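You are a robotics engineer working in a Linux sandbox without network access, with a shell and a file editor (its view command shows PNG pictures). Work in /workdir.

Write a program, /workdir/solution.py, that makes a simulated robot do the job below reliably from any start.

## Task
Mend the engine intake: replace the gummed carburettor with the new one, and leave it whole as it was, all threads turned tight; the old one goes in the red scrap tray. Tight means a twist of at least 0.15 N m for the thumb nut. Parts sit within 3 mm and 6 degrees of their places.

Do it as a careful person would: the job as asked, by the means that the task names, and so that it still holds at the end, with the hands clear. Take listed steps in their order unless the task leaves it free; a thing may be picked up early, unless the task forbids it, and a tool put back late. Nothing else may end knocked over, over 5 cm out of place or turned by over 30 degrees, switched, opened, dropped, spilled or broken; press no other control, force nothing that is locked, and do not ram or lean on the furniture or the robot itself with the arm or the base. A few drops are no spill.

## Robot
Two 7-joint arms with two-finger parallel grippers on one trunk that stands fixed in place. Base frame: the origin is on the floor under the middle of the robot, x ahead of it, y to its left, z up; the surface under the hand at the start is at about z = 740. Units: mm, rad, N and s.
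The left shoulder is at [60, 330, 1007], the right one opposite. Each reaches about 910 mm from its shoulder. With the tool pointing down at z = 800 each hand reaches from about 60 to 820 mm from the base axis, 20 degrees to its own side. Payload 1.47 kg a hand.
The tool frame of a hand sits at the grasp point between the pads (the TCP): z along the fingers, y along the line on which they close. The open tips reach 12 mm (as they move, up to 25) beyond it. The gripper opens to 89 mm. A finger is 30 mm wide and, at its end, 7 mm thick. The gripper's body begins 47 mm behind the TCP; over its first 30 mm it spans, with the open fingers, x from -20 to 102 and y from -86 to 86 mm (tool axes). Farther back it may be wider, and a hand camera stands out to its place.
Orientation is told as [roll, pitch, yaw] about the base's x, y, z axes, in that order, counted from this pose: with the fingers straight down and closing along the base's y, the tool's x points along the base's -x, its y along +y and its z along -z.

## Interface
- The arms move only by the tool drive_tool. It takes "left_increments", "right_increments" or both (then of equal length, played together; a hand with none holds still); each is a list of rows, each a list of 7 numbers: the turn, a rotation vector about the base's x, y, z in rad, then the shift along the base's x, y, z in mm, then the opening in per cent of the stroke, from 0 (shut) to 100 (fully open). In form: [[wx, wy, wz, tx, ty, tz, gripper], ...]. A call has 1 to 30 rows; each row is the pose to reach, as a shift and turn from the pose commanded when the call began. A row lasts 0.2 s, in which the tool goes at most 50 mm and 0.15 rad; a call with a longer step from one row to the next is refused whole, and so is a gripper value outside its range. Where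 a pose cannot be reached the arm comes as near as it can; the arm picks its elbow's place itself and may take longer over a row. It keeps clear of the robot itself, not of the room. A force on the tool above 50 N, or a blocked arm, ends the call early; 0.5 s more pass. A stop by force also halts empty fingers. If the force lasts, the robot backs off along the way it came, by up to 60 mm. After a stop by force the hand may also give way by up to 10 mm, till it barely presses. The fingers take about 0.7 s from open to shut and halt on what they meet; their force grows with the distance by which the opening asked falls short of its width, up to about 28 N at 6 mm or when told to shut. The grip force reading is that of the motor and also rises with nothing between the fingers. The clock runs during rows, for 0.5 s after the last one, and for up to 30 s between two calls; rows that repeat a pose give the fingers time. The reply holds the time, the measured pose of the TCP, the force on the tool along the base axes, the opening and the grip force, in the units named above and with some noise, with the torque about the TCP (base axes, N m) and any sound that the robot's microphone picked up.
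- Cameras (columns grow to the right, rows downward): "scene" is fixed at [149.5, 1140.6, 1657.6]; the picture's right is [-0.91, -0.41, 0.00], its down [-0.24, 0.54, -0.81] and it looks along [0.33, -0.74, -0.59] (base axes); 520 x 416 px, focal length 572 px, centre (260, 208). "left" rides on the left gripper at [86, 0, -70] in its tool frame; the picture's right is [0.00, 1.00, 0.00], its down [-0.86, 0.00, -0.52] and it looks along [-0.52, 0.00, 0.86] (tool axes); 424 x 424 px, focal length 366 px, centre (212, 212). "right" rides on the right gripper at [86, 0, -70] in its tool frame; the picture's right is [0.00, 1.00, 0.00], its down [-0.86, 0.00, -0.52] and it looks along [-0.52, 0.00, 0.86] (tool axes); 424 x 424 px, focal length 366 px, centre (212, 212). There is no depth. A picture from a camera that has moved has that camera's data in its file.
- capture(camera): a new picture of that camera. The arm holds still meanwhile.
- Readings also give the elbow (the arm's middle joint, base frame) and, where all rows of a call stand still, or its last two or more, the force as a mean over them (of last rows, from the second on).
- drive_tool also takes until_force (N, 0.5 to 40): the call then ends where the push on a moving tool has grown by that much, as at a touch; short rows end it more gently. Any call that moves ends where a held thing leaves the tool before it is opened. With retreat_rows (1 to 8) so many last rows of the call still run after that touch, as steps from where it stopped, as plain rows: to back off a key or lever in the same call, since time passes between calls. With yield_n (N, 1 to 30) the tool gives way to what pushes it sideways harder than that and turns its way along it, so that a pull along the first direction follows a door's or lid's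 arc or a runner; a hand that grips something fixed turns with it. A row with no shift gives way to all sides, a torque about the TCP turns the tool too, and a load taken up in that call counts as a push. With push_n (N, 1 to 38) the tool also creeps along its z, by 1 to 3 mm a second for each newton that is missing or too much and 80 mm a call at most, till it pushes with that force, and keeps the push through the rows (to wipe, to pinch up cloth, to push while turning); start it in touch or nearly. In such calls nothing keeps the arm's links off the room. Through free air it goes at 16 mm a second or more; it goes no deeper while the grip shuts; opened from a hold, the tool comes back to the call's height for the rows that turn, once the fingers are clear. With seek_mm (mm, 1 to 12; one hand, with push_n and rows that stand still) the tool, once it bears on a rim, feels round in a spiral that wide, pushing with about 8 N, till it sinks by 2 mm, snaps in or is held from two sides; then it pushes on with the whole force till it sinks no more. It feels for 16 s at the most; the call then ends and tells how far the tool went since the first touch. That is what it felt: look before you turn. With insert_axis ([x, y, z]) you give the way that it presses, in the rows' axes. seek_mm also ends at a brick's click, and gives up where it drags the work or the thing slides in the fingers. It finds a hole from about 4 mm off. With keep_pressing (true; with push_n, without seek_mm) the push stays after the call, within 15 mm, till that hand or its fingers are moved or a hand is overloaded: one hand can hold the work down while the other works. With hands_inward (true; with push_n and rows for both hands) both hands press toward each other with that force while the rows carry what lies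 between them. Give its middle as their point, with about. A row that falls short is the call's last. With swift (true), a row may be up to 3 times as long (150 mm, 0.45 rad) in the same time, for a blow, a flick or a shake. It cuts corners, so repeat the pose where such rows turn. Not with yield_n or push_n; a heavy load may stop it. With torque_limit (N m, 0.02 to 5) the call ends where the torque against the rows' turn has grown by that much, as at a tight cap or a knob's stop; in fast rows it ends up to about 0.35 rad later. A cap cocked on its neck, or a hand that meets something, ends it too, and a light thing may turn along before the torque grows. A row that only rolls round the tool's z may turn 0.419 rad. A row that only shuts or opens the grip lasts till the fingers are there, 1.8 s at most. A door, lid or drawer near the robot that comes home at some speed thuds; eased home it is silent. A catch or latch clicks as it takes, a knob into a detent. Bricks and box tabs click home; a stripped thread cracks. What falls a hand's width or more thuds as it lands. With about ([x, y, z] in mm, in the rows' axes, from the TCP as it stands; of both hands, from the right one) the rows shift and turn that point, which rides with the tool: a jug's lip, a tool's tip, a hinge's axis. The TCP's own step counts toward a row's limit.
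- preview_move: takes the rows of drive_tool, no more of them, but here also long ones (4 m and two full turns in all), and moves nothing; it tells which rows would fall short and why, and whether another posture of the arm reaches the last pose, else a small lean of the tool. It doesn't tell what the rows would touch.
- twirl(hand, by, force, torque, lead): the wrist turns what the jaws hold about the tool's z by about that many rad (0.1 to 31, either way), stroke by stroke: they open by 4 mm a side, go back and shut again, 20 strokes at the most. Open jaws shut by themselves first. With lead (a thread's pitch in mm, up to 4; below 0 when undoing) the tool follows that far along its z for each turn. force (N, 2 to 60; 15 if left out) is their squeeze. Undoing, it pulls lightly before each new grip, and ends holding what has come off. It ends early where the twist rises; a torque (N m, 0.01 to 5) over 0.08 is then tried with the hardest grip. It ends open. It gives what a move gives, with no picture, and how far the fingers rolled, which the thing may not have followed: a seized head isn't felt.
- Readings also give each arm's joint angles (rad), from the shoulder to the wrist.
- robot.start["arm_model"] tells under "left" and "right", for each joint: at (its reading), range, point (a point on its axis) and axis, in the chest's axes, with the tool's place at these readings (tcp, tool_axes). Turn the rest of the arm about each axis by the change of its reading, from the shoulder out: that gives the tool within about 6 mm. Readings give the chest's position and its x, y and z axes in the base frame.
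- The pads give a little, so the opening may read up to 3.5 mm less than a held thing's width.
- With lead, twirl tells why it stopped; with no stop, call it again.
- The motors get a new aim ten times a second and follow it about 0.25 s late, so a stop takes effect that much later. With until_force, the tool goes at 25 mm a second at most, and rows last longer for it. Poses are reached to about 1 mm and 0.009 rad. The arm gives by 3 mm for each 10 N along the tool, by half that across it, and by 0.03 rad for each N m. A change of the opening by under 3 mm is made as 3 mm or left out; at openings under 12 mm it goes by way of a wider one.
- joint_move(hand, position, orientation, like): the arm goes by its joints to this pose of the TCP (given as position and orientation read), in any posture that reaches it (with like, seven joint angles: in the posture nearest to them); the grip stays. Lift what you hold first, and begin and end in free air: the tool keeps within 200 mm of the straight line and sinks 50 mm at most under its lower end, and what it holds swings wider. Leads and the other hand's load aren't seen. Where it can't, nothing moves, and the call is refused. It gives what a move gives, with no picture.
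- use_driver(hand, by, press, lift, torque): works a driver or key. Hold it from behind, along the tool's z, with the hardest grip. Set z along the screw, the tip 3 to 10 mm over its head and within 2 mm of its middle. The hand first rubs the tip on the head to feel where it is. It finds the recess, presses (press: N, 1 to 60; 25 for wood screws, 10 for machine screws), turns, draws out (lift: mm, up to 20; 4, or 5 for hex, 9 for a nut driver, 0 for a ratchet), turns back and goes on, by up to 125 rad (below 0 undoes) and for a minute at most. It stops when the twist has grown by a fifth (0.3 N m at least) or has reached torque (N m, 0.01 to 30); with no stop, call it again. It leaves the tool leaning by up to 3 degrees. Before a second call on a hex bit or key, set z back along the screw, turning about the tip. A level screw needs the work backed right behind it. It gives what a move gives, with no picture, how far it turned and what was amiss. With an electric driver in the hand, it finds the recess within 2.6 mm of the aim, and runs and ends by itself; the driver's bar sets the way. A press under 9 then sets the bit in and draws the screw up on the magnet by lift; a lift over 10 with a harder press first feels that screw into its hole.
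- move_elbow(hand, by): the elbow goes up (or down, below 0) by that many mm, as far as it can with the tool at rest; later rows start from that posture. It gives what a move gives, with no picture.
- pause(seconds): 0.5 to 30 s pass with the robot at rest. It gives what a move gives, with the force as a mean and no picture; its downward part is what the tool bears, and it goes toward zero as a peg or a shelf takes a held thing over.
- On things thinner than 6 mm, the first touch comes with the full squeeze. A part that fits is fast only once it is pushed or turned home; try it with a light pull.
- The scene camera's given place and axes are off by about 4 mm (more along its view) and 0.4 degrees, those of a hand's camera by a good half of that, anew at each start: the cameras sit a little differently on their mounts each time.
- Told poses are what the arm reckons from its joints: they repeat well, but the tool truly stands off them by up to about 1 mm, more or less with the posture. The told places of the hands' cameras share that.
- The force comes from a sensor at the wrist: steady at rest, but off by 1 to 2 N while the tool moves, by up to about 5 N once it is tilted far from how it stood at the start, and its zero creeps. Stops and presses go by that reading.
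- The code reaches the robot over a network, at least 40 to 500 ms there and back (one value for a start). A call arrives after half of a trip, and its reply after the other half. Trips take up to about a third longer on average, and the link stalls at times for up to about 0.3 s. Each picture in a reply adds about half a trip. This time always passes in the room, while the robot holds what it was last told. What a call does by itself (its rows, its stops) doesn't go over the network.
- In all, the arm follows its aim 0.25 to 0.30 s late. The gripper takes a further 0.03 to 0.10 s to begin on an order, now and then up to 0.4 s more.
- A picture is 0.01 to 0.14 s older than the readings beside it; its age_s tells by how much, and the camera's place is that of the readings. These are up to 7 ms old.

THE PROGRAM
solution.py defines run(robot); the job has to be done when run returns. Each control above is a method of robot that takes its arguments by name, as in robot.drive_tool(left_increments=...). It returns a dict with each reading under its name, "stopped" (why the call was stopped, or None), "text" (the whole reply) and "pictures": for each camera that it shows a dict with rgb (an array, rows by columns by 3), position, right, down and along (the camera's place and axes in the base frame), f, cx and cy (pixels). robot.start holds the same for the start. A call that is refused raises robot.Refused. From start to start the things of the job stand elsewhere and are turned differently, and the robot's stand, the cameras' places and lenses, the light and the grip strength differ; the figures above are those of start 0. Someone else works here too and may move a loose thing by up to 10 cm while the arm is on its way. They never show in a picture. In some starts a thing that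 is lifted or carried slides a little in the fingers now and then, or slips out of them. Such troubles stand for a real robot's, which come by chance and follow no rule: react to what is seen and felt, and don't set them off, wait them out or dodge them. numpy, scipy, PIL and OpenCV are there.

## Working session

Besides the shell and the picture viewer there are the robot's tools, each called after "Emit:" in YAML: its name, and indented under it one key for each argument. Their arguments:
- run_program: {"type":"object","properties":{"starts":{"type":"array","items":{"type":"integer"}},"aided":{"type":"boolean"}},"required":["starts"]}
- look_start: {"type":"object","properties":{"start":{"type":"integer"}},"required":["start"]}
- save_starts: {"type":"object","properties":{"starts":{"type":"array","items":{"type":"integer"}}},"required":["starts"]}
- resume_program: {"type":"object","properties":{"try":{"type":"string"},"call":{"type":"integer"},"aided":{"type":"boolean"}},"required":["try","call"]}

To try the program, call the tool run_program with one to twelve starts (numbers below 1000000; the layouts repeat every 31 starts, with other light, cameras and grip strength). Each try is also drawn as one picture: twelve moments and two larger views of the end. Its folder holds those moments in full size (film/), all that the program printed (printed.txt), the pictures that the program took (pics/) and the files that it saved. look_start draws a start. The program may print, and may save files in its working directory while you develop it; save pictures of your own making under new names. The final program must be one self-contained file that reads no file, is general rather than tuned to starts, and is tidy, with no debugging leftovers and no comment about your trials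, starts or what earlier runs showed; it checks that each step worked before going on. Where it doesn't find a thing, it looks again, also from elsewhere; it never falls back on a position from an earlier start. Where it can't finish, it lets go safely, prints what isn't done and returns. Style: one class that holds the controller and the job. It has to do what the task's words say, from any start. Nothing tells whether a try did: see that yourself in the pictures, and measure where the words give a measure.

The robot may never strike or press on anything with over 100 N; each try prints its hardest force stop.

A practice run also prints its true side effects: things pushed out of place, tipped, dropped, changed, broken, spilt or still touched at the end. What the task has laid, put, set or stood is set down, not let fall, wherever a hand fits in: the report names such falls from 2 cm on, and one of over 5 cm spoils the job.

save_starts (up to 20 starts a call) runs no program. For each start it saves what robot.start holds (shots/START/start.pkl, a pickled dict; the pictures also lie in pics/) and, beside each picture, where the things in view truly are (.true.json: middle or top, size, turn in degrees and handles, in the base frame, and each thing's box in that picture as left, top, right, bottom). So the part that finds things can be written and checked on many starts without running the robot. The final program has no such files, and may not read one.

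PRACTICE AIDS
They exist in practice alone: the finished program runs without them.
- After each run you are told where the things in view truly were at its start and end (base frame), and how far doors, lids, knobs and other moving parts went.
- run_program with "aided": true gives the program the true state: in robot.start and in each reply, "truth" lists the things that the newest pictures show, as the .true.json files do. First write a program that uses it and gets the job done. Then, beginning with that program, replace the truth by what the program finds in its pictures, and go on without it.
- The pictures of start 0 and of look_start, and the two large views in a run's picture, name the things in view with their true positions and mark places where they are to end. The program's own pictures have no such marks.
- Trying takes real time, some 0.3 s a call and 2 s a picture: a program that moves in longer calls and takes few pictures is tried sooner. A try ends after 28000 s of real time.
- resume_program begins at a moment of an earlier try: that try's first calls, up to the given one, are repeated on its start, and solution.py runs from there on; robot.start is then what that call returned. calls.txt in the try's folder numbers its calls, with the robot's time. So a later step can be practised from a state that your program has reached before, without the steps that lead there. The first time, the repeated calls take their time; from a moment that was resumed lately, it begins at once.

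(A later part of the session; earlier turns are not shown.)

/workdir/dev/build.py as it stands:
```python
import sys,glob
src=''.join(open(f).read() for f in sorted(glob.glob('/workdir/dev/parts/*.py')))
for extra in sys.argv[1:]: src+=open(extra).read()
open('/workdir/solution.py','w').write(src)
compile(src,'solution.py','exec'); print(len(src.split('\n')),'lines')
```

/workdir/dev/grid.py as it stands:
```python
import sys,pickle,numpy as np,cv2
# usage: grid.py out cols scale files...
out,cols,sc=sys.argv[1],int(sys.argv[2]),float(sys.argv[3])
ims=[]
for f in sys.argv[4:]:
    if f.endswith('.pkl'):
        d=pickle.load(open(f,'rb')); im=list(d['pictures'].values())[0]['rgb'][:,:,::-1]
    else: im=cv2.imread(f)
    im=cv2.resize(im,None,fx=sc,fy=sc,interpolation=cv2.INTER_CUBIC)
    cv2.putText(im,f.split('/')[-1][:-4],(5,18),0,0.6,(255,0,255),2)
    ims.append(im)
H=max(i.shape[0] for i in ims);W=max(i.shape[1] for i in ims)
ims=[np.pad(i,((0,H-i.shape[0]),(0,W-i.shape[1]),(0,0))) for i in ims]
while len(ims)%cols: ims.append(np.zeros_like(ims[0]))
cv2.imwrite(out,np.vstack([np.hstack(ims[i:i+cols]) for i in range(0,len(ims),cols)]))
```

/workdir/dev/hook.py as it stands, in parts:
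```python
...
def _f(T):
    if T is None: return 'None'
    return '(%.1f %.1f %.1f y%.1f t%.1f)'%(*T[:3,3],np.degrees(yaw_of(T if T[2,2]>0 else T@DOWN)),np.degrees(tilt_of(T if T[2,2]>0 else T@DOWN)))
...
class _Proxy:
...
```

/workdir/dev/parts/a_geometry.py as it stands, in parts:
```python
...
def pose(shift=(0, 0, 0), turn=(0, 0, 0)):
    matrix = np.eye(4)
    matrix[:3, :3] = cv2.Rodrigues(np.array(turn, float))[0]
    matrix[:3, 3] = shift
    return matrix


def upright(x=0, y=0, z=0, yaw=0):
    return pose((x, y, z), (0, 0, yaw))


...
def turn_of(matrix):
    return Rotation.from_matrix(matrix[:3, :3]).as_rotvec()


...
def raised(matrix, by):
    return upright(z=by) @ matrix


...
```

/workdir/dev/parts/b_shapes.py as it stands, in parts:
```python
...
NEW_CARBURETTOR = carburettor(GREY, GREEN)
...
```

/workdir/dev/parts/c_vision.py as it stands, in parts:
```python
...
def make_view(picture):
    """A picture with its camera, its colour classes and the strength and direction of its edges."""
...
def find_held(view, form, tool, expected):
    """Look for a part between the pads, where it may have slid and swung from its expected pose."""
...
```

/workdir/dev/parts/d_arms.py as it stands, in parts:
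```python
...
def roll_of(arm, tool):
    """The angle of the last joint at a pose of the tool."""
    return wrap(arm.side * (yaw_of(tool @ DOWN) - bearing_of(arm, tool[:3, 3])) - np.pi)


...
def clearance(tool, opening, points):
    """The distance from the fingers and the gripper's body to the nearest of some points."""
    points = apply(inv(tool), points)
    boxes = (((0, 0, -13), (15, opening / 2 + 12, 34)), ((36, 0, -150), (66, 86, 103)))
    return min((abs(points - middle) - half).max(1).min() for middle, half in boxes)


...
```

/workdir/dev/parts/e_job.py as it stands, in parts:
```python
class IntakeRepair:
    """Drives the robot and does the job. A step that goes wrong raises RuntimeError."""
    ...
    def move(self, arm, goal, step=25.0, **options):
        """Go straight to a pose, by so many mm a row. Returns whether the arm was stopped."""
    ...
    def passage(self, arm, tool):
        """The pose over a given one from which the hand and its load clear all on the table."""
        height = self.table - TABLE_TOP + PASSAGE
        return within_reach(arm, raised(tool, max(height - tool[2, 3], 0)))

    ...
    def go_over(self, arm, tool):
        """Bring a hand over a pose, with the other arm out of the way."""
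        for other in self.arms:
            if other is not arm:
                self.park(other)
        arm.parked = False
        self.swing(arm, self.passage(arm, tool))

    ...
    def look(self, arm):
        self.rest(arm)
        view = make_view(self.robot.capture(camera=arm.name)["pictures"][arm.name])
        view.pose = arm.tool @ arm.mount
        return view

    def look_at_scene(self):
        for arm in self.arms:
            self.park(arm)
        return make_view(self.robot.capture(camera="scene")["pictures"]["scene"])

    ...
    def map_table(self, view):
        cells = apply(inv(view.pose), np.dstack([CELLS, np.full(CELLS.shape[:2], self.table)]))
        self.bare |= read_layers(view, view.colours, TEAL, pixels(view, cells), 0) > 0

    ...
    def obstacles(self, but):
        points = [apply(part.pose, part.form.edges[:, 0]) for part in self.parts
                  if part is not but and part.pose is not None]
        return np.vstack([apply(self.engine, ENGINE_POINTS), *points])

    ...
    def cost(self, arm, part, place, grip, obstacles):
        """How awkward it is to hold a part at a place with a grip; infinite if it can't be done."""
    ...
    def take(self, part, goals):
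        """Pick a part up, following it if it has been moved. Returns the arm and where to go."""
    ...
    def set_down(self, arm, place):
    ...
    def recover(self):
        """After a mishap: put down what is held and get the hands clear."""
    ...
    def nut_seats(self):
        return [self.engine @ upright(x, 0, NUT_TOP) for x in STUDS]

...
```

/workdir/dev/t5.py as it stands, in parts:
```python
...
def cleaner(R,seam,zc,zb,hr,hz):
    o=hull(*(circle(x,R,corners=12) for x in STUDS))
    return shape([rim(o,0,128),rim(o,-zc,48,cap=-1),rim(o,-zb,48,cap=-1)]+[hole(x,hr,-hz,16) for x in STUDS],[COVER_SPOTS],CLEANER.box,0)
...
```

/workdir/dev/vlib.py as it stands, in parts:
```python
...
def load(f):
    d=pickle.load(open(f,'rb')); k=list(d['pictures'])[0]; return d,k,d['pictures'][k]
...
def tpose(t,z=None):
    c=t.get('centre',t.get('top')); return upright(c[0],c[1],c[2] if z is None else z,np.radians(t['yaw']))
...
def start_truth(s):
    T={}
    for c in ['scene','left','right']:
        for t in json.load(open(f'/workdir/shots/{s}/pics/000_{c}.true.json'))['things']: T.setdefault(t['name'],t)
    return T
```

```bash
cd /workdir; ls runs/015_start1/pics | grep png | tr '\n' ' '; python3 dev/grid.py view/a.png 3 1.3 $(ls runs/015_start1/pics/*.png | sed -n '16,21p')
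```

```text
000_left.png 000_right.png 000_scene.png 004_scene.png 007_right.png 011_right.png 017_right.png 023_right.png 104_right.png 108_right.png 116_right.png 183_right.png 187_right.png 194_right.png 200_right.png 203_right.png 214_right.png 217_right.png 225_right.png 229_right.png 233_right.png 236_right.png 241_right.png 245_right.png 248_right.png 253_right.png 257_right.png 260_right.png 265_right.png 268_right.png 272_right.png 
```

View /workdir/view/a.png

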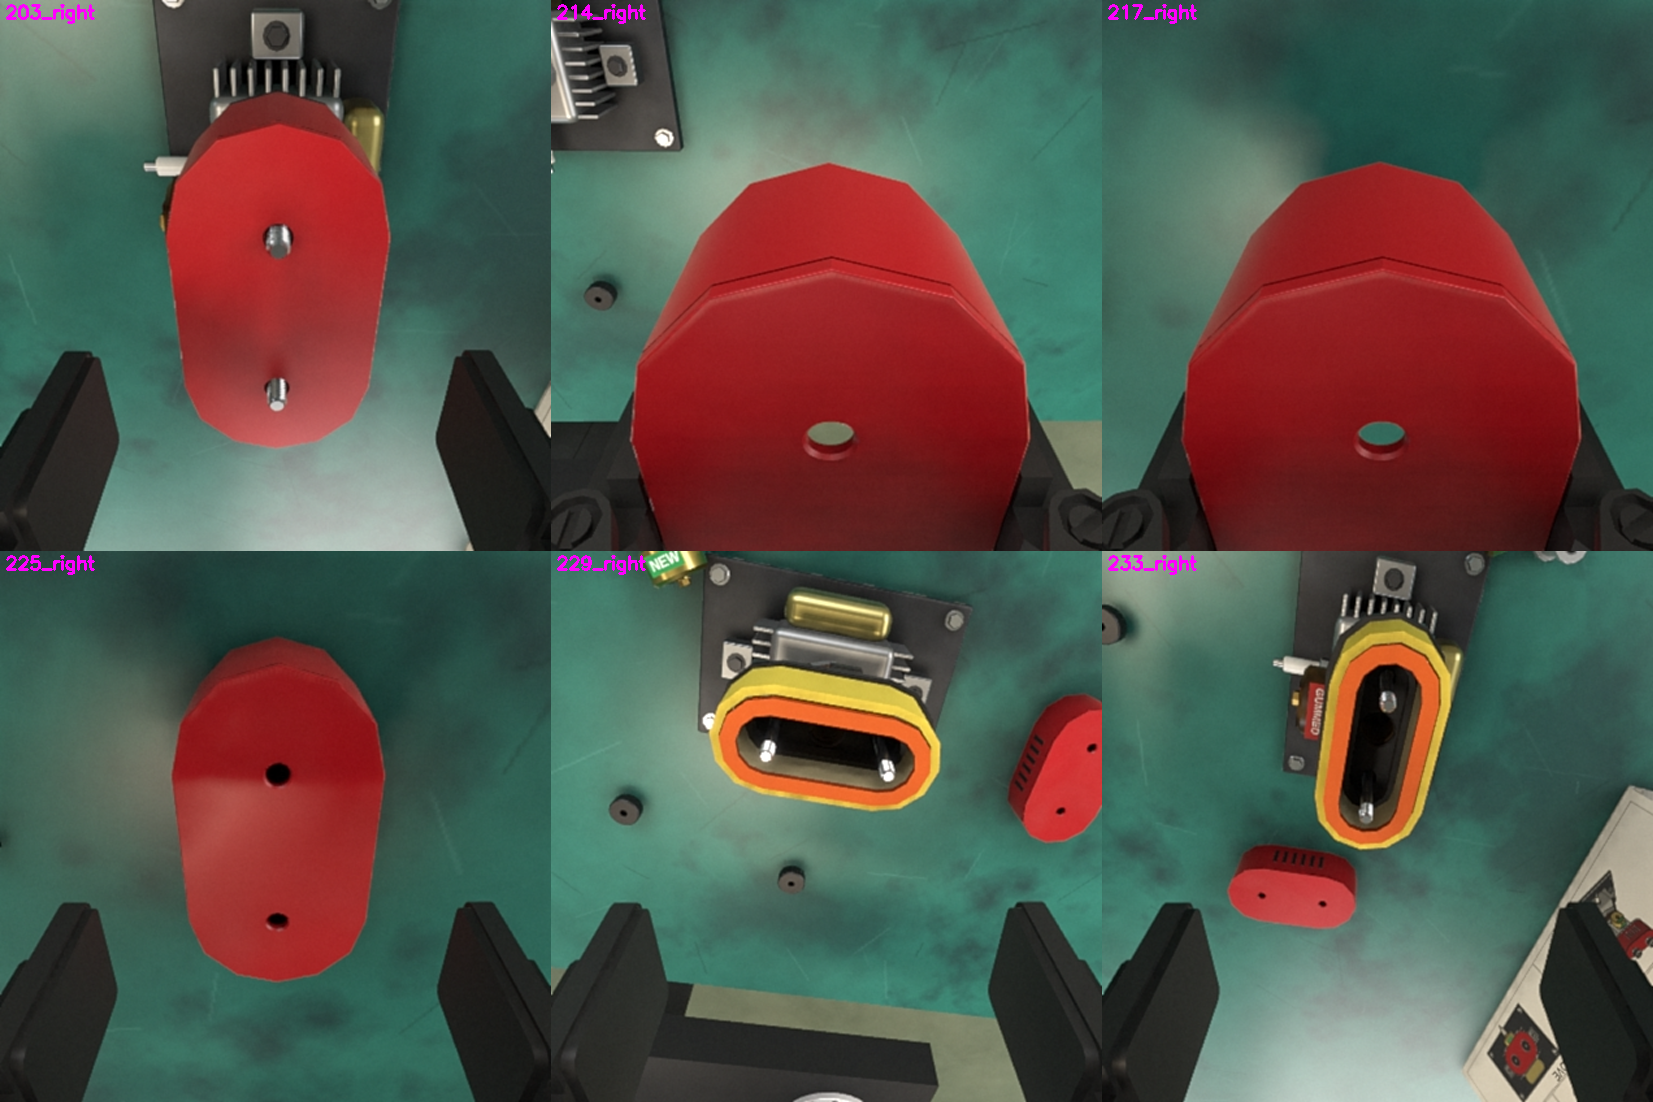

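```bash
cd /workdir; for s in 0 2; do grep -A24 "> put_aside" runs/015_start$s/log.txt | grep -E "TRUE thumb|pause|sight|until" | cut -c1-140| head -9; done; grep -A22 "> set_down left (480" runs/015_start0/log.txt | tail -8 | cut -c1-200;  grep "< sight" runs/015_start0/log.txt | cut -c1-100 | head -8; grep -A48 "> mount new" runs/015_start0/log.txt | tail -14 | cut -c1-230; grep -A60 "> mount air" runs/015_start0/log.txt | grep -A14 "> settle" | tail -14 | cut -c1-230
```

```text
 135.9 #81     . pause l 0  [479.6, 39.8, 1039.3] [-0.002, 0.0, 2.096] F [0.0, -0.1, -0.6] T 0.0 w 24.7 q -0.14 -0.452 
 135.9 #82        TRUE thumb nut [480.0, 39.0, 1020.0] 178.0 0
 139.6 #84     . pause l 0  [479.7, 42.1, 826.6] [0.007, 0.005, 2.122] F [-0.1, -0.4, -0.4] T 0.0 w 24.7 q -0.103 -0.463 
 139.6 #85        TRUE thumb nut [480.0, 41.0, 808.0] 180.0 1
 141.2 #86     . drive l 1 {'until_force': 5} [479.8, 41.8, 806.7] [0.007, 0.005, 2.122] F [0.0, -0.4, -0.1] T 0.0 w 24.7 q -0.096 -0.468 
 143.4 #87     . drive l 2 {'until_force': 6} [479.7, 41.3, 771.7] [0.007, 0.007, 2.122] F [-0.2, -0.3, -0.1] T 0.0 w 24.7 q -0.086 -0.475 
 145.1 #88     . drive l 11 {'until_force': 3} [479.7, 41.5, 768.2] [0.007, 0.005, 2.122] F [-0.1, -0.5, 0.0] T 0.0 w 24.7 q -0.084 -0.475 [
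 245.5 #149     . pause l 0  [450.0, 160.2, 1039.8] [-0.003, 0.0, -3.138] F [-0.1, -0.4, -0.2] T 0.0 w 24.7 q -0.054 0.426 
 245.5 #150        TRUE thumb nut [450.0, 160.0, 1020.0] -124.0 0
 141.7 #86   . drive r 2 {'until_force': 5} [569.7, -93.8, 938.4] [0.0, 0.002, 0.726] F [0.4, 0.3, 0.2] T 0.01 w 44.0 q -0.031 2.841 
 227.9 #138     . pause r 0  [400.4, -250.1, 1039.2] [0.002, -0.002, 3.14] F [0.2, 0.6, 0.0] T 0.0 w 24.0 q 0.014 0.227 
 227.9 #139        TRUE thumb nut [401.0, -250.0, 1022.0] -166.0 1
 227.9 #139        TRUE thumb nut [255.0, -319.0, 749.0] -4.0 180
 231.5 #141     . pause r 0  [397.6, -249.9, 824.8] [0.007, -0.026, -3.116] F [0.3, 0.4, -0.2] T 0.02 w 24.0 q 0.024 0.204 
 231.5 #142        TRUE thumb nut [398.0, -250.0, 807.0] -164.0 1
 233.1 #143     . drive r 1 {'until_force': 5} [398.1, -250.1, 805.2] [-0.005, -0.019, -3.096] F [0.2, 0.2, -0.5] T 0.01 w 24.0 q 0.019 0.17
 235.1 #144     . drive r 2 {'until_force': 6} [397.6, -249.9, 770.1] [-0.005, -0.018, -3.096] F [0.0, 0.4, -0.1] T 0.02 w 24.0 q 0.021 0.17
 236.7 #145     . drive r 11 {'until_force': 3} [398.1, -249.7, 766.5] [-0.005, -0.018, -3.096] F [0.2, 0.2, -0.1] T 0.01 w 24.0 q 0.021 0.1
 139.6 #85     < check_grip grip (1.6 -0.2 9.0 y1.8 t0.4) part (480.4 40.6 817.6 y119.7 t0.3)
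 141.2 #86     . drive l 1 {'until_force': 5} [479.8, 41.8, 806.7] [0.007, 0.005, 2.122] F [0.0, -0.4, -0.1] T 0.0 w 24.7 q -0.096 -0.468 
 141.2 #86    > feel_down left (479.4 41.4 766.8 y121.8 t0.4) 3
 143.4 #87     . drive l 2 {'until_force': 6} [479.7, 41.3, 771.7] [0.007, 0.007, 2.122] F [-0.2, -0.3, -0.1] T 0.0 w 24.7 q -0.086 -0.475 
 145.1 #88     . drive l 11 {'until_force': 3} [479.7, 41.5, 768.2] [0.007, 0.005, 2.122] F [-0.1, -0.5, 0.0] T 0.0 w 24.7 q -0.084 -0.475 ["stopped in row 5 (left hand): the force on the tool changed
 145.1 #88    < feel_down 1.39
 145.1 #88    > let_go left
 146.3 #89     . drive l 1  [479.6, 41.7, 768.2] [0.005, -0.004, 2.122] F [-0.2, -0.4, -0.4] T 0.0 w 44.1 q -0.087 -0.468 
  36.0 #24   < sight True (558.9 302.7 789.8 y-73.2 t0.0)
  36.0 #24   < sight True (650.4 447.7 774.8 y92.3 t0.0)
 148.7 #92    < sight True (480.2 40.7 757.8 y119.7 t0.0)
 257.8 #160    < sight True (449.0 160.1 757.8 y-179.9 t0.0)
 265.2 #165   < sight True (620.0 131.1 909.8 y89.8 t0.0)
 268.1 #168    < sight True (619.8 130.2 909.8 y90.1 t0.0)
 299.9 #190   < sight True (530.5 -69.2 783.8 y150.3 t0.0)
 304.6 #194  < sight True (619.4 130.9 865.8 y-90.9 t0.0)
 366.6 #241   capture left 25
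 366.6 #241      TRUE new carburettor [611.0, 130.0, 1005.0] -90.0 0
 366.6 #241   > check_grip left view
 366.6 #241     ~ find_held (620.2 130.0 1029.5 y-90.0 t0.6) 0.72 0.0s
 366.6 #241   < check_grip grip (-0.1 -0.4 10.2 y-90.1 t1.0) part (620.2 130.0 1029.5 y-90.0 t0.6)
 367.9 #242   . drive l 2  [619.5, 130.1, 1002.3] [0.0, 0.019, 3.142] F [-0.1, -0.3, -2.4] T 0.02 w 71.8 q 0.007 0.349 
 369.1 #243   . pause l 0  [619.5, 130.1, 1002.0] [-0.002, 0.019, 3.142] F [-0.1, -0.4, -2.1] T 0.02 w 71.8 q 0.007 0.349 
 369.1 #244   capture left 26
 369.1 #244      TRUE new carburettor [611.0, 130.0, 967.0] -90.0 1
 369.1 #244   > check_grip left view
 369.1 #244     ~ find_held (620.0 130.0 991.8 y-90.2 t0.3) 0.69 0.2s
 369.1 #244   < check_grip grip (-0.1 -0.5 10.2 y-89.8 t1.1) part (620.0 130.0 991.8 y-90.2 t0.3)
 370.9 #245   . drive l 1 {'until_force': 5} [619.6, 129.9, 981.3] [-0.002, 0.019, 3.142] F [-0.2, -0.4, -2.0] T 0.01 w 71.8 q 0.007 0.351 
 370.9 #245  > settle left (619.3 130.3 981.5 y-179.8 t1.1)
 408.4 #270  > hold_over left (619.8 130.2 909.8 y89.9 t0.0) 55.50
 410.6 #271   . drive l 7  [530.8, -69.0, 1040.9] [-0.007, 0.0, 2.632] F [-0.5, -0.2, -1.1] T 0.02 w 59.7 q 0.044 0.208 
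 413.0 #272   . joint l 0  [620.5, 130.5, 1039.9] [-0.002, -0.005, 1.578] F [-0.3, -0.4, -1.5] T 0.02 w 59.7 q 0.066 -1.203 
 414.1 #273   . pause l 0  [620.6, 130.3, 1039.6] [-0.002, -0.005, 1.58] F [-0.2, -0.1, -1.5] T 0.02 w 59.7 q 0.066 -1.201 
--
 419.4 #278  > settle left (619.9 130.4 943.0 y90.3 t0.1)
 422.2 #279  . drive l 11 {'until_force': 4} [619.7, 130.1, 930.8] [0.002, 0.002, 1.58] F [-0.1, -0.6, -1.2] T 0.02 w 59.7 q 0.028 -1.213 
 422.2 #279  > feel_down left (619.9 130.4 887.5 y90.3 t0.1) 4
 424.4 #280   . drive l 2 {'until_force': 7} [619.8, 130.3, 892.5] [0.002, 0.002, 1.578] F [-0.3, -0.4, -1.3] T 0.02 w 59.7 q 0.03 -1.213 
 426.5 #281   . drive l 11 {'until_force': 4} [620.4, 130.4, 887.7] [0.0, 0.002, 1.58] F [-0.4, -0.4, 0.1] T 0.03 w 59.7 q 0.03 -1.211 ["stopped in row 8 (left hand): the force on the tool changed by as much as was asked; the comm
 426.5 #281  < feel_down 0.25
 426.5 #281  > let_go left
 427.7 #282   . drive l 1  [620.4, 130.4, 887.7] [0.0, 0.002, 1.58] F [-0.2, -0.2, -0.2] T 0.02 w 79.4 q 0.03 -1.211 
 429.0 #283   . drive l 3  [619.6, 131.0, 956.7] [0.002, 0.002, 1.58] F [-0.1, -0.4, -0.6] T 0.03 w 79.4 q 0.038 -1.211 
```

```bash
cd /workdir; cat > dev/mock.py <<'E'
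import sys; sys.path.insert(0,'/workdir/dev')
import pickle,glob,time,vlib
exec(''.join(open(f).read() for f in sorted(glob.glob('/workdir/dev/parts/*.py'))))
np.set_printoptions(precision=2,suppress=True)
def job_at(s):
    S=pickle.load(open(f'/workdir/shots/{s}/start.pkl','rb')); j=IntakeRepair(SimpleNamespace(start=S)); t=vlib.start_truth(s)
    j.engine=vlib.tpose(t['air cleaner cover'],910); j.main=min(j.arms,key=lambda a:norm(j.engine[:3,3]-a.shoulder))
    j.new.pose=vlib.tpose(t['new carburettor'])@pose((0,9,25)); j.tray.pose=vlib.tpose(t['red scrap tray'],775)
    j.seat=raised(j.engine,-44); j.map_table(make_view(S['pictures']['scene']))
    return j
E
cat > dev/t8.py <<'E'
from mock import *
j=job_at(0); n=j.nuts[0]; n.pose=upright(480,40,757.8,2); j.nuts[1].pose=upright(449,160,757.8,1)
ob=j.obstacles(but=n)
print([round(j.cost(j.main,n,n.pose,g,ob),2) for g in n.grips])
print([round(j.cost(j.main,n,raised(j.nut_seats()[0],6),g,ob),2) for g in n.grips])
print(n.grips[0], clearance(n.pose@n.grips[0],44,ob))
E
python3 dev/t8.py; tail -30 runs/015_start0/log.txt | head -14 | cut -c1-200; grep -n -B3 -A3 "> screw_on" runs/015_start0/log.txt | head -20 | cut -c1-200
```

```text
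[np.float64(0.03), np.float64(0.62), np.float64(0.65), np.float64(0.6), np.float64(0.7), np.float64(0.72), np.float64(0.74), inf, np.float64(0.79), np.float64(0.11), np.float64(0.08), np.float64(0.05)]
[np.float64(0.09), np.float64(0.31), inf, inf, np.float64(0.15), np.float64(0.09), np.float64(0.06), np.float64(0.04), np.float64(0.01), np.float64(0.01), np.float64(0.04), np.float64(0.07)]
[[-1.  0.  0.  0.]
 [ 0.  1.  0.  0.]
 [ 0.  0. -1. 11.]
 [ 0.  0.  0.  1.]] 27.799999999999955
  File "solution.py", line 1064, in f
    try: r=fn(self,*a,**k)
           ~~^^^^^^^^^^^^^
  File "solution.py", line 865, in screw_on
    self.start_nut(nut, seat)
    ~~~~~~~~~~~~~~^^^^^^^^^^^
  File "solution.py", line 1064, in f
    try: r=fn(self,*a,**k)
           ~~^^^^^^^^^^^^^
  File "solution.py", line 838, in start_nut
    _, goal = self.fetch(nut, [on_tip @ upright(yaw=yaw) for yaw in np.arange(12) * np.pi / 6])
              ~~~~~~~~~~^^^^^^^^^^^^^^^^^^^^^^^^^^^^^^^^^^^^^^^^^^^^^^^^^^^^^^^^^^^^^^^^^^^^^^^
  File "solution.py", line 1064, in f
    try: r=fn(self,*a,**k)
552- 430.1 #285  > sight air cleaner view (619.8 130.2 909.8 y89.9 t0.0) 5
553- 430.1 #285    ~ find_standing (620.6 130.3 909.9 y90.2 t0.0) 0.74 0.1s
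554- 430.1 #285  < sight True (620.6 130.3 910.0 y90.2 t0.0)
555: 430.1 #285 > screw_on first thumb nut (619.8 103.2 927.8 y89.9 t0.0)
556- 430.1 #285  > start_nut first thumb nut (619.8 103.2 927.8 y89.9 t0.0)
557- 430.1 #285   > fetch first thumb nut [12]
558- 430.1 #285    > take first thumb nut [12]
--
578- 435.8 #290  > let_go left
579- 450.0 #291   . drive l 1  [479.6, 40.7, 1039.7] [-0.002, 0.004, 2.093] F [-0.1, -0.4, -0.1] T 0.0 w 88.9 q 0.098 -0.436 
580- 451.2 #292   . drive l 3  [479.9, 40.8, 1109.6] [-0.002, 0.004, 2.095] F [0.0, -0.6, -0.5] T 0.02 w 88.9 q 0.105 -0.435 
581: 451.2 #292 > screw_on first thumb nut (619.8 103.2 927.8 y89.9 t0.0)
582- 451.2 #292  > start_nut first thumb nut (619.8 103.2 927.8 y89.9 t0.0)
583- 451.2 #292   > fetch first thumb nut [12]
584- 451.2 #292    > take first thumb nut [12]
--
592- 451.2 #292  > let_go left
593- 465.8 #293   . drive l 1  [479.7, 40.7, 1109.8] [-0.002, 0.004, 2.095] F [-0.1, -0.4, -0.5] T 0.02 w 88.9 q 0.105 -0.435 
594- 467.2 #294   . drive l 3  [480.1, 41.0, 1179.6] [-0.002, 0.004, 2.095] F [0.0, -0.3, -0.1] T 0.01 w 88.9 q 0.112 -0.429 
595: 467.2 #294 > screw_on first thumb nut (619.8 103.2 927.8 y89.9 t0.0)
```

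```bash
cd /workdir; sed -n 559,572p runs/015_start0/log.txt | cut -c1-200
```

```text
 430.1 #285     > plan first thumb nut [12]
 430.1 #285     < plan [left,(0.0 0.0 11.0 y0.0 t0.0),(619.8 103.2 933.8 y149.9 t0.0)]
 431.6 #286     . drive l 3  [619.9, 131.0, 1038.8] [0.0, 0.002, 1.58] F [-0.2, 0.0, -0.6] T 0.02 w 79.4 q 0.045 -1.211 
 433.4 #287     . joint l 0  [479.4, 40.5, 1039.9] [-0.003, 0.003, 2.084] F [0.0, -0.4, 0.0] T 0.01 w 79.4 q 0.098 -0.445 
 434.7 #288     . drive l 1  [479.6, 40.7, 1039.7] [-0.002, 0.004, 2.093] F [-0.2, -0.4, -0.2] T 0.0 w 43.7 q 0.098 -0.436 
 435.8 #289     . pause l 0  [479.6, 40.7, 1039.7] [-0.002, 0.004, 2.093] F [-0.1, -0.4, -0.1] T 0.0 w 43.7 q 0.098 -0.436 
 435.8 #290     capture left 33
 435.8 #290     > sight first thumb nut view (480.2 40.7 757.8 y119.7 t0.0) 150
 435.8 #290       ~ find_standing (448.8 161.7 758.2 y-0.0 t0.0) 0.74 0.1s
 435.8 #290     < sight True (448.8 161.7 757.8 y119.7 t0.0)
 435.8 #290     > close_in left first thumb nut (0.0 0.0 11.0 y0.0 t0.0) (480.2 40.7 757.8 y119.7 t0.0)
 435.8 #290     < close_in False
 435.8 #290     > plan first thumb nut [12]
 435.8 #290      !! plan no hand can take the first thumb nut where it has to go
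```

```bash
cd /workdir; cat > dev/x9.py <<'E'

def run(robot):
    j=IntakeRepair(_Proxy(robot)); out=[]
    T={t['name']:t for t in j.robot.capture(camera='scene')['truth']}
    def tp(t,z=None):
        c=t.get('centre',t.get('top')); return upright(c[0],c[1],c[2] if z is None else z,np.radians(t['yaw']))
    v=j.look_at_scene(); j.map_table(v); T.update({t['name']:t for t in j.robot.capture(camera='scene')['truth']})
    j.engine=tp(T['air cleaner cover'],910); j.main=min(j.arms,key=lambda a:norm(j.engine[:3,3]-a.shoulder))
    j.cleaner.pose=j.engine
    j.new.pose=tp(T['new carburettor'])@pose((0,9,25))
    if 'red scrap tray' in T: j.tray.pose=tp(T['red scrap tray'],775)
    def rel(arm):
        f,s=find_held(j.look(arm),NEW_CARBURETTOR,arm.tool,arm.tool@inv(arm.grip)); D=inv(arm.tool@inv(arm.grip))@f
        return '(%.1f %.1f %.1f|%.0f %.0f)'%(*D[:3,3],*np.degrees(turn_of(D))[:2])
    try:
        for k in range(5):
            arm,goal=j.take(j.new,None); o=[rel(arm)]
            home=arm.aim; j.move(arm,j.passage(arm,arm.aim)); o+=[rel(arm)]
            j.move(arm,j.passage(arm,goal@arm.grip)) if abs(roll_of(arm,goal@arm.grip)-arm.roll)<2.8 else j.go_over(arm,goal@arm.grip)
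            o+=[rel(arm)]; j.set_down(arm,goal); print(k,*o)
    except RuntimeError as e:
        print('t=%.0f'%_state['t'],e); a=[x for x in j.arms if not x.parked][0]; print(_f(a.tool)); j.recover(); j.look_at_scene()
        print([(t['centre'],t['tilt']) for t in j.robot.capture(camera='scene')['truth'] if t['name']=='new carburettor'])
E
python3 dev/build.py dev/hook.py dev/x9.py
```

```text
1109 lines
```

Emit:
run_program:
  starts: [5,8,9,12,14,17,18,19,32,36,39,40]
  aided: true

```text
start 5: the program ran to its end; ended at 91 s after 62 calls; force stops 0; side effects: none; picture: runs/016_start5/film.png
truly, at the start (base frame, mm): heat insulator middle [670.0, -120.0, 809.0], turned -90.0 degrees; new carburettor middle [639.0, 71.0, 765.0], turned 20.0 degrees; filter base middle [670.0, -120.0, 874.0], turned -90.0 degrees; air cleaner cover middle [670.0, -120.0, 891.0], turned -90.0 degrees; thumb nut middle [670.0, -93.0, 919.0], turned -90.0 degrees; thumb nut middle [670.0, -147.0, 919.0], turned -90.0 degrees; gummed carburettor middle [661.0, -120.0, 841.0], turned -90.0 degrees; red scrap tray top [650.0, 280.0, 744.0], turned -73.0 degrees
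truly, at the end (base frame, mm): heat insulator middle [670.0, -120.0, 809.0], turned -90.0 degrees; new carburettor middle [490.0, -65.0, 765.0], turned 34.0 degrees; filter base middle [670.0, -120.0, 874.0], turned -90.0 degrees; air cleaner cover middle [670.0, -120.0, 891.0], turned -90.0 degrees; thumb nut middle [670.0, -93.0, 919.0], turned -90.0 degrees; thumb nut middle [670.0, -147.0, 919.0], turned -90.0 degrees; gummed carburettor middle [661.0, -120.0, 841.0], turned -90.0 degrees; red scrap tray top [650.0, 280.0, 744.0], turned -73.0 degrees
0 (-0.3 0.2 -2.7|0 0) (-0.3 0.2 -2.8|1 0) (-0.4 0.3 -2.8|1 0)
t=81 the fingers missed the new carburettor
(490.8 -149.9 800.6 y120.0 t0.2)
[([490.0, -65.0, 765.0], 0)]

start 8: the program ran to its end; ended at 134 s after 99 calls; force stops 0; side effects: none; picture: runs/016_start8/film.png
truly, at the start (base frame, mm): heat insulator middle [570.0, 80.0, 809.0], turned -90.0 degrees; new carburettor middle [675.0, 215.0, 765.0], turned 92.0 degrees; filter base middle [570.0, 80.0, 874.0], turned -90.0 degrees; air cleaner cover middle [570.0, 80.0, 891.0], turned -90.0 degrees; thumb nut middle [570.0, 107.0, 919.0], turned -90.0 degrees; thumb nut middle [570.0, 53.0, 919.0], turned -90.0 degrees; gummed carburettor middle [561.0, 80.0, 841.0], turned -90.0 degrees; red scrap tray top [439.0, 452.0, 744.0], turned -107.0 degrees; scrap tray middle [439.0, 452.0, 757.0], turned -107.0 degrees
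truly, at the end (base frame, mm): heat insulator middle [570.0, 80.0, 809.0], turned -90.0 degrees; new carburettor middle [391.0, 125.0, 765.0], turned 59.0 degrees; filter base middle [570.0, 80.0, 874.0], turned -90.0 degrees; air cleaner cover middle [570.0, 80.0, 891.0], turned -90.0 degrees; thumb nut middle [570.0, 107.0, 919.0], turned -90.0 degrees; thumb nut middle [570.0, 53.0, 919.0], turned -90.0 degrees; gummed carburettor middle [561.0, 80.0, 841.0], turned -90.0 degrees; red scrap tray top [439.0, 452.0, 744.0], turned -107.0 degrees; scrap tray middle [439.0, 452.0, 757.0], turned -107.0 degrees
0 (0.6 -0.5 -3.1|0 -0) (0.6 -0.3 -3.2|0 -0) (0.6 -0.6 -3.0|1 -0)
1 (0.3 -0.4 -3.0|0 -0) (0.3 -0.4 -3.0|0 -0) (0.3 -0.4 -3.0|1 -0)
t=126 the new carburettor slipped out of the fingers
(399.9 120.5 1039.4 y149.9 t0.2)
[([391.0, 125.0, 765.0], 0)]

start 9: the program ran to its end; ended at 37 s after 28 calls; force stops 0; side effects: none; picture: runs/016_start9/film.png
truly, at the start (base frame, mm): heat insulator middle [570.0, -20.0, 809.0], turned -90.0 degrees; new carburettor middle [596.0, 174.0, 765.0], turned 70.0 degrees; filter base middle [570.0, -20.0, 874.0], turned -90.0 degrees; air cleaner cover middle [570.0, -20.0, 891.0], turned -90.0 degrees; thumb nut middle [570.0, 7.0, 919.0], turned -90.0 degrees; thumb nut middle [570.0, -47.0, 919.0], turned -90.0 degrees; gummed carburettor middle [561.0, -20.0, 841.0], turned -90.0 degrees; red scrap tray top [529.0, 368.0, 744.0], turned -123.0 degrees; scrap tray middle [529.0, 368.0, 757.0], turned -123.0 degrees
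truly, at the end (base frame, mm): heat insulator middle [570.0, -20.0, 809.0], turned -90.0 degrees; new carburettor middle [298.0, 192.0, 765.0], turned -111.0 degrees; filter base middle [570.0, -20.0, 874.0], turned -90.0 degrees; air cleaner cover middle [570.0, -20.0, 891.0], turned -90.0 degrees; thumb nut middle [570.0, 7.0, 919.0], turned -90.0 degrees; thumb nut middle [570.0, -47.0, 919.0], turned -90.0 degrees; gummed carburettor middle [561.0, -20.0, 841.0], turned -90.0 degrees
t=30 the new carburettor slipped out of the fingers
(588.2 179.0 1040.1 y159.9 t22.9)
[([298.0, 192.0, 765.0], 180)]

start 12: the program ran to its end; ended at 283 s after 183 calls; force stops 0; side effects: none; picture: runs/016_start12/film.png
truly, at the start (base frame, mm): heat insulator middle [570.0, -120.0, 809.0], turned -90.0 degrees; new carburettor middle [641.0, 26.0, 765.0], turned 29.0 degrees; filter base middle [570.0, -120.0, 874.0], turned -90.0 degrees; air cleaner cover middle [570.0, -120.0, 891.0], turned -90.0 degrees; thumb nut middle [570.0, -93.0, 919.0], turned -90.0 degrees; thumb nut middle [570.0, -147.0, 919.0], turned -90.0 degrees; gummed carburettor middle [561.0, -120.0, 841.0], turned -90.0 degrees; red scrap tray top [638.0, 269.0, 744.0], turned -126.0 degrees
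truly, at the end (base frame, mm): heat insulator middle [570.0, -120.0, 809.0], turned -90.0 degrees; new carburettor middle [472.0, 78.0, 765.0], turned -60.0 degrees; filter base middle [570.0, -120.0, 874.0], turned -90.0 degrees; air cleaner cover middle [570.0, -120.0, 891.0], turned -90.0 degrees; thumb nut middle [570.0, -93.0, 919.0], turned -90.0 degrees; thumb nut middle [570.0, -147.0, 919.0], turned -90.0 degrees; gummed carburettor middle [561.0, -120.0, 841.0], turned -90.0 degrees; red scrap tray top [638.0, 269.0, 744.0], turned -126.0 degrees; scrap tray middle [638.0, 269.0, 757.0], turned -126.0 degrees
0 (1.1 -0.7 3.1|-0 -0) (1.1 -0.8 3.0|-0 0) (1.1 -0.5 3.2|-0 -0)
1 (0.8 -0.3 3.2|-0 -0) (0.7 -0.3 3.3|-0 -0) (0.7 -0.3 3.3|-0 -0)
2 (0.7 0.1 3.2|-0 -0) (0.7 0.0 3.2|-0 -0) (0.7 0.0 3.2|-0 -0)
3 (1.5 -0.5 3.2|-0 -0) (1.5 -0.6 3.2|-0 -0) (1.5 -0.6 3.2|-0 -0)
4 (0.8 -0.1 3.2|-1 -0) (0.8 -0.1 3.3|-0 -0) (0.7 -0.5 2.9|-1 -0)

start 14: the program ran to its end; ended at 234 s after 184 calls; force stops 0; side effects: none; picture: runs/016_start14/film.png
truly, at the start (base frame, mm): heat insulator middle [570.0, -120.0, 809.0], turned -90.0 degrees; new carburettor middle [640.0, 40.0, 765.0], turned -83.0 degrees; filter base middle [570.0, -120.0, 874.0], turned -90.0 degrees; air cleaner cover middle [570.0, -120.0, 891.0], turned -90.0 degrees; thumb nut middle [570.0, -93.0, 919.0], turned -90.0 degrees; thumb nut middle [570.0, -147.0, 919.0], turned -90.0 degrees; gummed carburettor middle [561.0, -120.0, 841.0], turned -90.0 degrees; red scrap tray top [432.0, 254.0, 744.0], turned -63.0 degrees
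truly, at the end (base frame, mm): heat insulator middle [570.0, -120.0, 809.0], turned -90.0 degrees; new carburettor middle [303.0, 102.0, 765.0], turned -120.0 degrees; filter base middle [570.0, -120.0, 874.0], turned -90.0 degrees; air cleaner cover middle [570.0, -120.0, 891.0], turned -90.0 degrees; thumb nut middle [570.0, -93.0, 919.0], turned -90.0 degrees; thumb nut middle [570.0, -147.0, 919.0], turned -90.0 degrees; gummed carburettor middle [561.0, -120.0, 841.0], turned -90.0 degrees; red scrap tray top [432.0, 254.0, 744.0], turned -63.0 degrees; scrap tray middle [432.0, 254.0, 757.0], turned -63.0 degrees
0 (-1.6 0.5 -1.6|-0 0) (-1.6 0.4 -1.7|0 0) (-1.6 0.7 -1.6|-0 0)
1 (-0.7 -0.0 -1.6|-0 0) (-0.7 -0.1 -1.7|-0 -0) (-0.7 -0.1 -1.7|-0 -0)
2 (-1.2 -0.8 -1.5|-0 0) (-1.2 -0.8 -1.5|0 -0) (-1.2 -0.8 -1.5|0 -0)
3 (-1.1 -1.9 -1.4|0 0) (-1.1 -1.9 -1.5|0 0) (-1.1 -1.9 -1.5|0 0)
4 (-1.6 -0.8 -1.8|-0 0) (-1.6 -0.8 -1.8|-0 -0) (-1.6 -0.8 -1.8|-0 -0)

start 17: the program ran to its end; ended at 211 s after 170 calls; force stops 0; side effects: none; picture: runs/016_start17/film.png
truly, at the start (base frame, mm): heat insulator middle [570.0, -20.0, 809.0], turned -90.0 degrees; new carburettor middle [512.0, 127.0, 765.0], turned 67.0 degrees; filter base middle [570.0, -20.0, 874.0], turned -90.0 degrees; air cleaner cover middle [570.0, -20.0, 891.0], turned -90.0 degrees; thumb nut middle [570.0, 7.0, 919.0], turned -90.0 degrees; thumb nut middle [570.0, -47.0, 919.0], turned -90.0 degrees; gummed carburettor middle [561.0, -20.0, 841.0], turned -90.0 degrees; red scrap tray top [495.0, 355.0, 744.0], turned -123.0 degrees
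truly, at the end (base frame, mm): heat insulator middle [570.0, -20.0, 809.0], turned -90.0 degrees; new carburettor middle [386.0, -21.0, 765.0], turned -49.0 degrees; filter base middle [570.0, -20.0, 874.0], turned -90.0 degrees; air cleaner cover middle [570.0, -20.0, 891.0], turned -90.0 degrees; thumb nut middle [570.0, 7.0, 919.0], turned -90.0 degrees; thumb nut middle [570.0, -47.0, 919.0], turned -90.0 degrees; gummed carburettor middle [561.0, -20.0, 841.0], turned -90.0 degrees; red scrap tray top [495.0, 355.0, 744.0], turned -123.0 degrees
0 (1.2 -0.4 0.9|0 -0) (1.2 -0.4 0.8|0 -0) (1.3 -0.3 0.9|-0 -0)
1 (1.1 -1.3 0.7|0 0) (1.1 -1.2 0.8|0 0) (1.1 -1.2 0.8|0 0)
2 (1.5 -0.9 0.6|-0 0) (1.5 -0.8 0.7|-0 -0) (1.5 -0.8 0.7|-0 -0)
3 (0.9 -0.9 0.5|0 0) (0.9 -0.8 0.6|0 0) (0.9 -0.8 0.6|0 0)
t=204 the new carburettor slipped out of the fingers
(390.6 -19.6 1040.2 y-119.9 t0.1)
[([386.0, -21.0, 765.0], 0)]

start 18: the program ran to its end; ended at 205 s after 183 calls; force stops 0; side effects: none; picture: runs/016_start18/film.png
truly, at the start (base frame, mm): heat insulator middle [570.0, -20.0, 809.0], turned -90.0 degrees; new carburettor middle [535.0, 108.0, 765.0], turned 73.0 degrees; filter base middle [570.0, -20.0, 874.0], turned -90.0 degrees; air cleaner cover middle [570.0, -20.0, 891.0], turned -90.0 degrees; thumb nut middle [570.0, 7.0, 919.0], turned -90.0 degrees; thumb nut middle [570.0, -47.0, 919.0], turned -90.0 degrees; gummed carburettor middle [561.0, -20.0, 841.0], turned -90.0 degrees; red scrap tray top [510.0, 265.0, 744.0], turned -94.0 degrees
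truly, at the end (base frame, mm): heat insulator middle [570.0, -20.0, 809.0], turned -90.0 degrees; new carburettor middle [394.0, -18.0, 765.0], turned -90.0 degrees; filter base middle [570.0, -20.0, 874.0], turned -90.0 degrees; air cleaner cover middle [570.0, -20.0, 891.0], turned -90.0 degrees; thumb nut middle [570.0, 7.0, 919.0], turned -90.0 degrees; thumb nut middle [570.0, -47.0, 919.0], turned -90.0 degrees; gummed carburettor middle [561.0, -20.0, 841.0], turned -90.0 degrees; red scrap tray top [510.0, 265.0, 744.0], turned -94.0 degrees; scrap tray middle [510.0, 265.0, 757.0], turned -94.0 degrees
0 (1.5 -0.6 -1.9|0 -0) (1.5 -0.6 -1.9|0 -0) (1.6 -0.4 -1.7|-0 0)
1 (1.1 -0.4 -1.5|0 -0) (1.1 -0.4 -1.5|-0 -0) (1.1 -0.4 -1.4|-0 -0)
2 (1.4 -0.4 -1.9|-0 -0) (1.4 -0.3 -1.9|-0 -0) (1.4 -0.3 -1.9|-0 -0)
3 (1.4 0.2 -1.6|-0 0) (1.4 0.3 -1.6|-0 0) (1.4 0.3 -1.6|-0 0)
4 (1.3 -0.6 -1.6|-0 0) (1.3 -0.6 -1.6|-0 0) (1.3 -0.6 -1.5|-0 0)

start 19: the program ran to its end; ended at 274 s after 184 calls; force stops 0; side effects: none; picture: runs/016_start19/film.png
truly, at the start (base frame, mm): heat insulator middle [570.0, 80.0, 809.0], turned -90.0 degrees; new carburettor middle [597.0, 258.0, 765.0], turned 53.0 degrees; filter base middle [570.0, 80.0, 874.0], turned -90.0 degrees; air cleaner cover middle [570.0, 80.0, 891.0], turned -90.0 degrees; thumb nut middle [570.0, 107.0, 919.0], turned -90.0 degrees; thumb nut middle [570.0, 53.0, 919.0], turned -90.0 degrees; gummed carburettor middle [561.0, 80.0, 841.0], turned -90.0 degrees; red scrap tray top [592.0, 453.0, 744.0], turned -109.0 degrees
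truly, at the end (base frame, mm): heat insulator middle [570.0, 80.0, 809.0], turned -90.0 degrees; new carburettor middle [388.0, 474.0, 765.0], turned 120.0 degrees; filter base middle [570.0, 80.0, 874.0], turned -90.0 degrees; air cleaner cover middle [570.0, 80.0, 891.0], turned -90.0 degrees; thumb nut middle [570.0, 107.0, 919.0], turned -90.0 degrees; thumb nut middle [570.0, 53.0, 919.0], turned -90.0 degrees; gummed carburettor middle [561.0, 80.0, 841.0], turned -90.0 degrees; red scrap tray top [592.0, 453.0, 744.0], turned -109.0 degrees; scrap tray middle [592.0, 453.0, 757.0], turned -109.0 degrees
0 (0.7 -0.1 -0.6|0 -0) (0.7 -0.1 -0.6|0 -0) (0.7 0.1 -0.6|0 0)
1 (1.0 0.1 -0.8|0 -0) (1.0 0.1 -0.8|0 -0) (1.0 0.1 -0.8|0 -0)
2 (0.9 -0.1 -0.8|0 -0) (0.9 -0.1 -0.8|0 -0) (0.9 -0.1 -0.8|0 -0)
3 (1.1 0.3 -0.6|0 -0) (1.1 0.3 -0.6|0 -0) (1.1 0.3 -0.6|0 0)
4 (0.5 0.2 -0.8|0 -0) (0.5 0.3 -0.8|0 0) (0.5 0.3 -0.8|0 0)

start 32: the program ran to its end; ended at 289 s after 180 calls; force stops 0; side effects: none; picture: runs/016_start32/film.png
truly, at the start (base frame, mm): heat insulator middle [670.0, -220.0, 809.0], turned -90.0 degrees; new carburettor middle [745.0, -101.0, 765.0], turned -60.0 degrees; filter base middle [670.0, -220.0, 874.0], turned -90.0 degrees; air cleaner cover middle [670.0, -220.0, 891.0], turned -90.0 degrees; thumb nut middle [670.0, -193.0, 919.0], turned -90.0 degrees; thumb nut middle [670.0, -247.0, 919.0], turned -90.0 degrees; gummed carburettor middle [661.0, -220.0, 841.0], turned -90.0 degrees; red scrap tray top [642.0, 172.0, 744.0], turned -95.0 degrees
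truly, at the end (base frame, mm): heat insulator middle [670.0, -220.0, 809.0], turned -90.0 degrees; new carburettor middle [521.0, -309.0, 765.0], turned -90.0 degrees; filter base middle [670.0, -220.0, 874.0], turned -90.0 degrees; air cleaner cover middle [670.0, -220.0, 891.0], turned -90.0 degrees; thumb nut middle [670.0, -193.0, 919.0], turned -90.0 degrees; thumb nut middle [670.0, -247.0, 919.0], turned -90.0 degrees; gummed carburettor middle [661.0, -220.0, 841.0], turned -90.0 degrees; red scrap tray top [642.0, 172.0, 744.0], turned -95.0 degrees
0 (0.0 -0.2 0.2|-0 0) (-0.0 -0.3 0.1|0 0) (-0.0 -0.3 0.1|0 -0)
1 (0.3 -0.4 -0.3|-0 0) (0.2 -0.4 -0.3|0 0) (0.2 -0.4 -0.3|0 0)
2 (0.3 0.0 -0.2|-0 -0) (0.3 -0.1 -0.3|0 0) (0.3 -0.1 -0.3|0 0)
3 (0.3 -0.4 -0.4|-0 -0) (0.3 -0.4 -0.4|0 0) (0.3 -0.5 -0.4|0 0)
4 (0.2 0.1 -0.3|-0 -0) (0.2 0.0 -0.4|-0 0) (0.2 0.0 -0.4|-0 0)

start 36: the program ran to its end; ended at 252 s after 176 calls; force stops 0; side effects: none; picture: runs/016_start36/film.png
truly, at the start (base frame, mm): heat insulator middle [670.0, -120.0, 809.0], turned -90.0 degrees; new carburettor middle [639.0, 71.0, 765.0], turned 20.0 degrees; filter base middle [670.0, -120.0, 874.0], turned -90.0 degrees; air cleaner cover middle [670.0, -120.0, 891.0], turned -90.0 degrees; thumb nut middle [670.0, -93.0, 919.0], turned -90.0 degrees; thumb nut middle [670.0, -147.0, 919.0], turned -90.0 degrees; gummed carburettor middle [661.0, -120.0, 841.0], turned -90.0 degrees; red scrap tray top [650.0, 280.0, 744.0], turned -73.0 degrees
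truly, at the end (base frame, mm): heat insulator middle [670.0, -120.0, 809.0], turned -90.0 degrees; new carburettor middle [537.0, -32.0, 765.0], turned 60.0 degrees; filter base middle [670.0, -120.0, 874.0], turned -90.0 degrees; air cleaner cover middle [670.0, -120.0, 891.0], turned -90.0 degrees; thumb nut middle [670.0, -93.0, 919.0], turned -90.0 degrees; thumb nut middle [670.0, -147.0, 919.0], turned -90.0 degrees; gummed carburettor middle [661.0, -120.0, 841.0], turned -90.0 degrees; scrap tray middle [650.0, 280.0, 757.0], turned -73.0 degrees
0 (-1.6 -0.2 -1.2|0 0) (-1.6 -0.2 -1.2|0 0) (-1.7 -0.2 -1.2|1 -0)
1 (-1.4 -0.5 -1.1|1 -0) (-1.5 -0.5 -1.1|1 -0) (-1.4 -0.4 -1.2|1 -0)
2 (-1.9 -0.1 -1.1|1 -0) (-1.9 -0.1 -1.1|0 -0) (-1.9 -0.1 -1.1|1 -0)
3 (-1.1 -0.3 -1.2|1 -0) (-1.1 -0.4 -1.2|1 -0) (-1.1 -0.4 -1.2|1 -0)
4 (-1.1 -0.2 -0.8|1 0) (-1.1 -0.2 -0.9|1 0) (-1.1 -0.2 -0.9|1 0)

start 39: the program ran to its end; ended at 213 s after 179 calls; force stops 0; side effects: none; picture: runs/016_start39/film.png
truly, at the start (base frame, mm): heat insulator middle [570.0, 80.0, 809.0], turned -90.0 degrees; new carburettor middle [675.0, 215.0, 765.0], turned 92.0 degrees; filter base middle [570.0, 80.0, 874.0], turned -90.0 degrees; air cleaner cover middle [570.0, 80.0, 891.0], turned -90.0 degrees; thumb nut middle [570.0, 107.0, 919.0], turned -90.0 degrees; thumb nut middle [570.0, 53.0, 919.0], turned -90.0 degrees; gummed carburettor middle [561.0, 80.0, 841.0], turned -90.0 degrees; red scrap tray top [439.0, 452.0, 744.0], turned -107.0 degrees
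truly, at the end (base frame, mm): heat insulator middle [570.0, 80.0, 809.0], turned -90.0 degrees; new carburettor middle [401.0, 194.0, 765.0], turned 60.0 degrees; filter base middle [570.0, 80.0, 874.0], turned -90.0 degrees; air cleaner cover middle [570.0, 80.0, 891.0], turned -90.0 degrees; thumb nut middle [570.0, 107.0, 919.0], turned -90.0 degrees; thumb nut middle [570.0, 53.0, 919.0], turned -90.0 degrees; gummed carburettor middle [561.0, 80.0, 841.0], turned -90.0 degrees; scrap tray middle [439.0, 452.0, 757.0], turned -107.0 degrees
0 (-0.3 -0.5 0.1|0 0) (-0.3 -0.4 0.1|0 0) (-0.3 -0.3 -0.1|0 0)
1 (-0.4 0.0 0.1|0 0) (-0.4 -0.0 0.1|0 0) (-0.4 0.0 0.1|0 0)
2 (-0.4 -0.2 0.3|0 -0) (-0.4 -0.2 0.3|0 -0) (-0.4 -0.2 0.2|1 -0)
3 (-0.3 -0.1 0.1|0 0) (-0.3 -0.1 0.1|0 0) (-0.3 -0.2 0.1|0 0)
4 (-0.5 -0.1 0.0|0 -0) (-0.5 -0.1 0.0|0 -0) (-0.5 -0.1 0.0|0 -0)

start 40: the program ran to its end; ended at 241 s after 183 calls; force stops 0; side effects: none; picture: runs/016_start40/film.png
truly, at the start (base frame, mm): heat insulator middle [570.0, -20.0, 809.0], turned -90.0 degrees; new carburettor middle [596.0, 173.0, 765.0], turned 70.0 degrees; filter base middle [570.0, -20.0, 874.0], turned -90.0 degrees; air cleaner cover middle [570.0, -20.0, 891.0], turned -90.0 degrees; thumb nut middle [570.0, 7.0, 919.0], turned -90.0 degrees; thumb nut middle [570.0, -47.0, 919.0], turned -90.0 degrees; gummed carburettor middle [561.0, -20.0, 841.0], turned -90.0 degrees; red scrap tray top [529.0, 368.0, 744.0], turned -123.0 degrees
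truly, at the end (base frame, mm): heat insulator middle [570.0, -20.0, 809.0], turned -90.0 degrees; new carburettor middle [399.0, 37.0, 765.0], turned 60.0 degrees; filter base middle [570.0, -20.0, 874.0], turned -90.0 degrees; air cleaner cover middle [570.0, -20.0, 891.0], turned -90.0 degrees; thumb nut middle [570.0, 7.0, 919.0], turned -90.0 degrees; thumb nut middle [570.0, -47.0, 919.0], turned -90.0 degrees; gummed carburettor middle [561.0, -20.0, 841.0], turned -90.0 degrees; red scrap tray top [529.0, 368.0, 744.0], turned -123.0 degrees; scrap tray middle [529.0, 368.0, 757.0], turned -123.0 degrees
0 (-1.4 0.3 -4.5|1 0) (-1.4 0.3 -4.5|1 0) (-1.4 0.2 -4.4|1 -0)
1 (-0.9 0.5 -4.5|1 -0) (-0.8 0.4 -4.3|1 0) (-0.9 0.4 -4.3|1 0)
2 (-0.9 0.3 -4.3|1 -0) (-0.9 0.3 -4.3|1 -0) (-0.9 0.3 -4.3|1 -0)
3 (-1.0 0.3 -4.5|1 -0) (-1.0 0.3 -4.4|1 -0) (-1.0 0.3 -4.5|1 -0)
4 (-0.8 0.4 -4.6|1 0) (-0.8 0.3 -4.5|1 -0) (-0.8 0.3 -4.5|1 -0)
```

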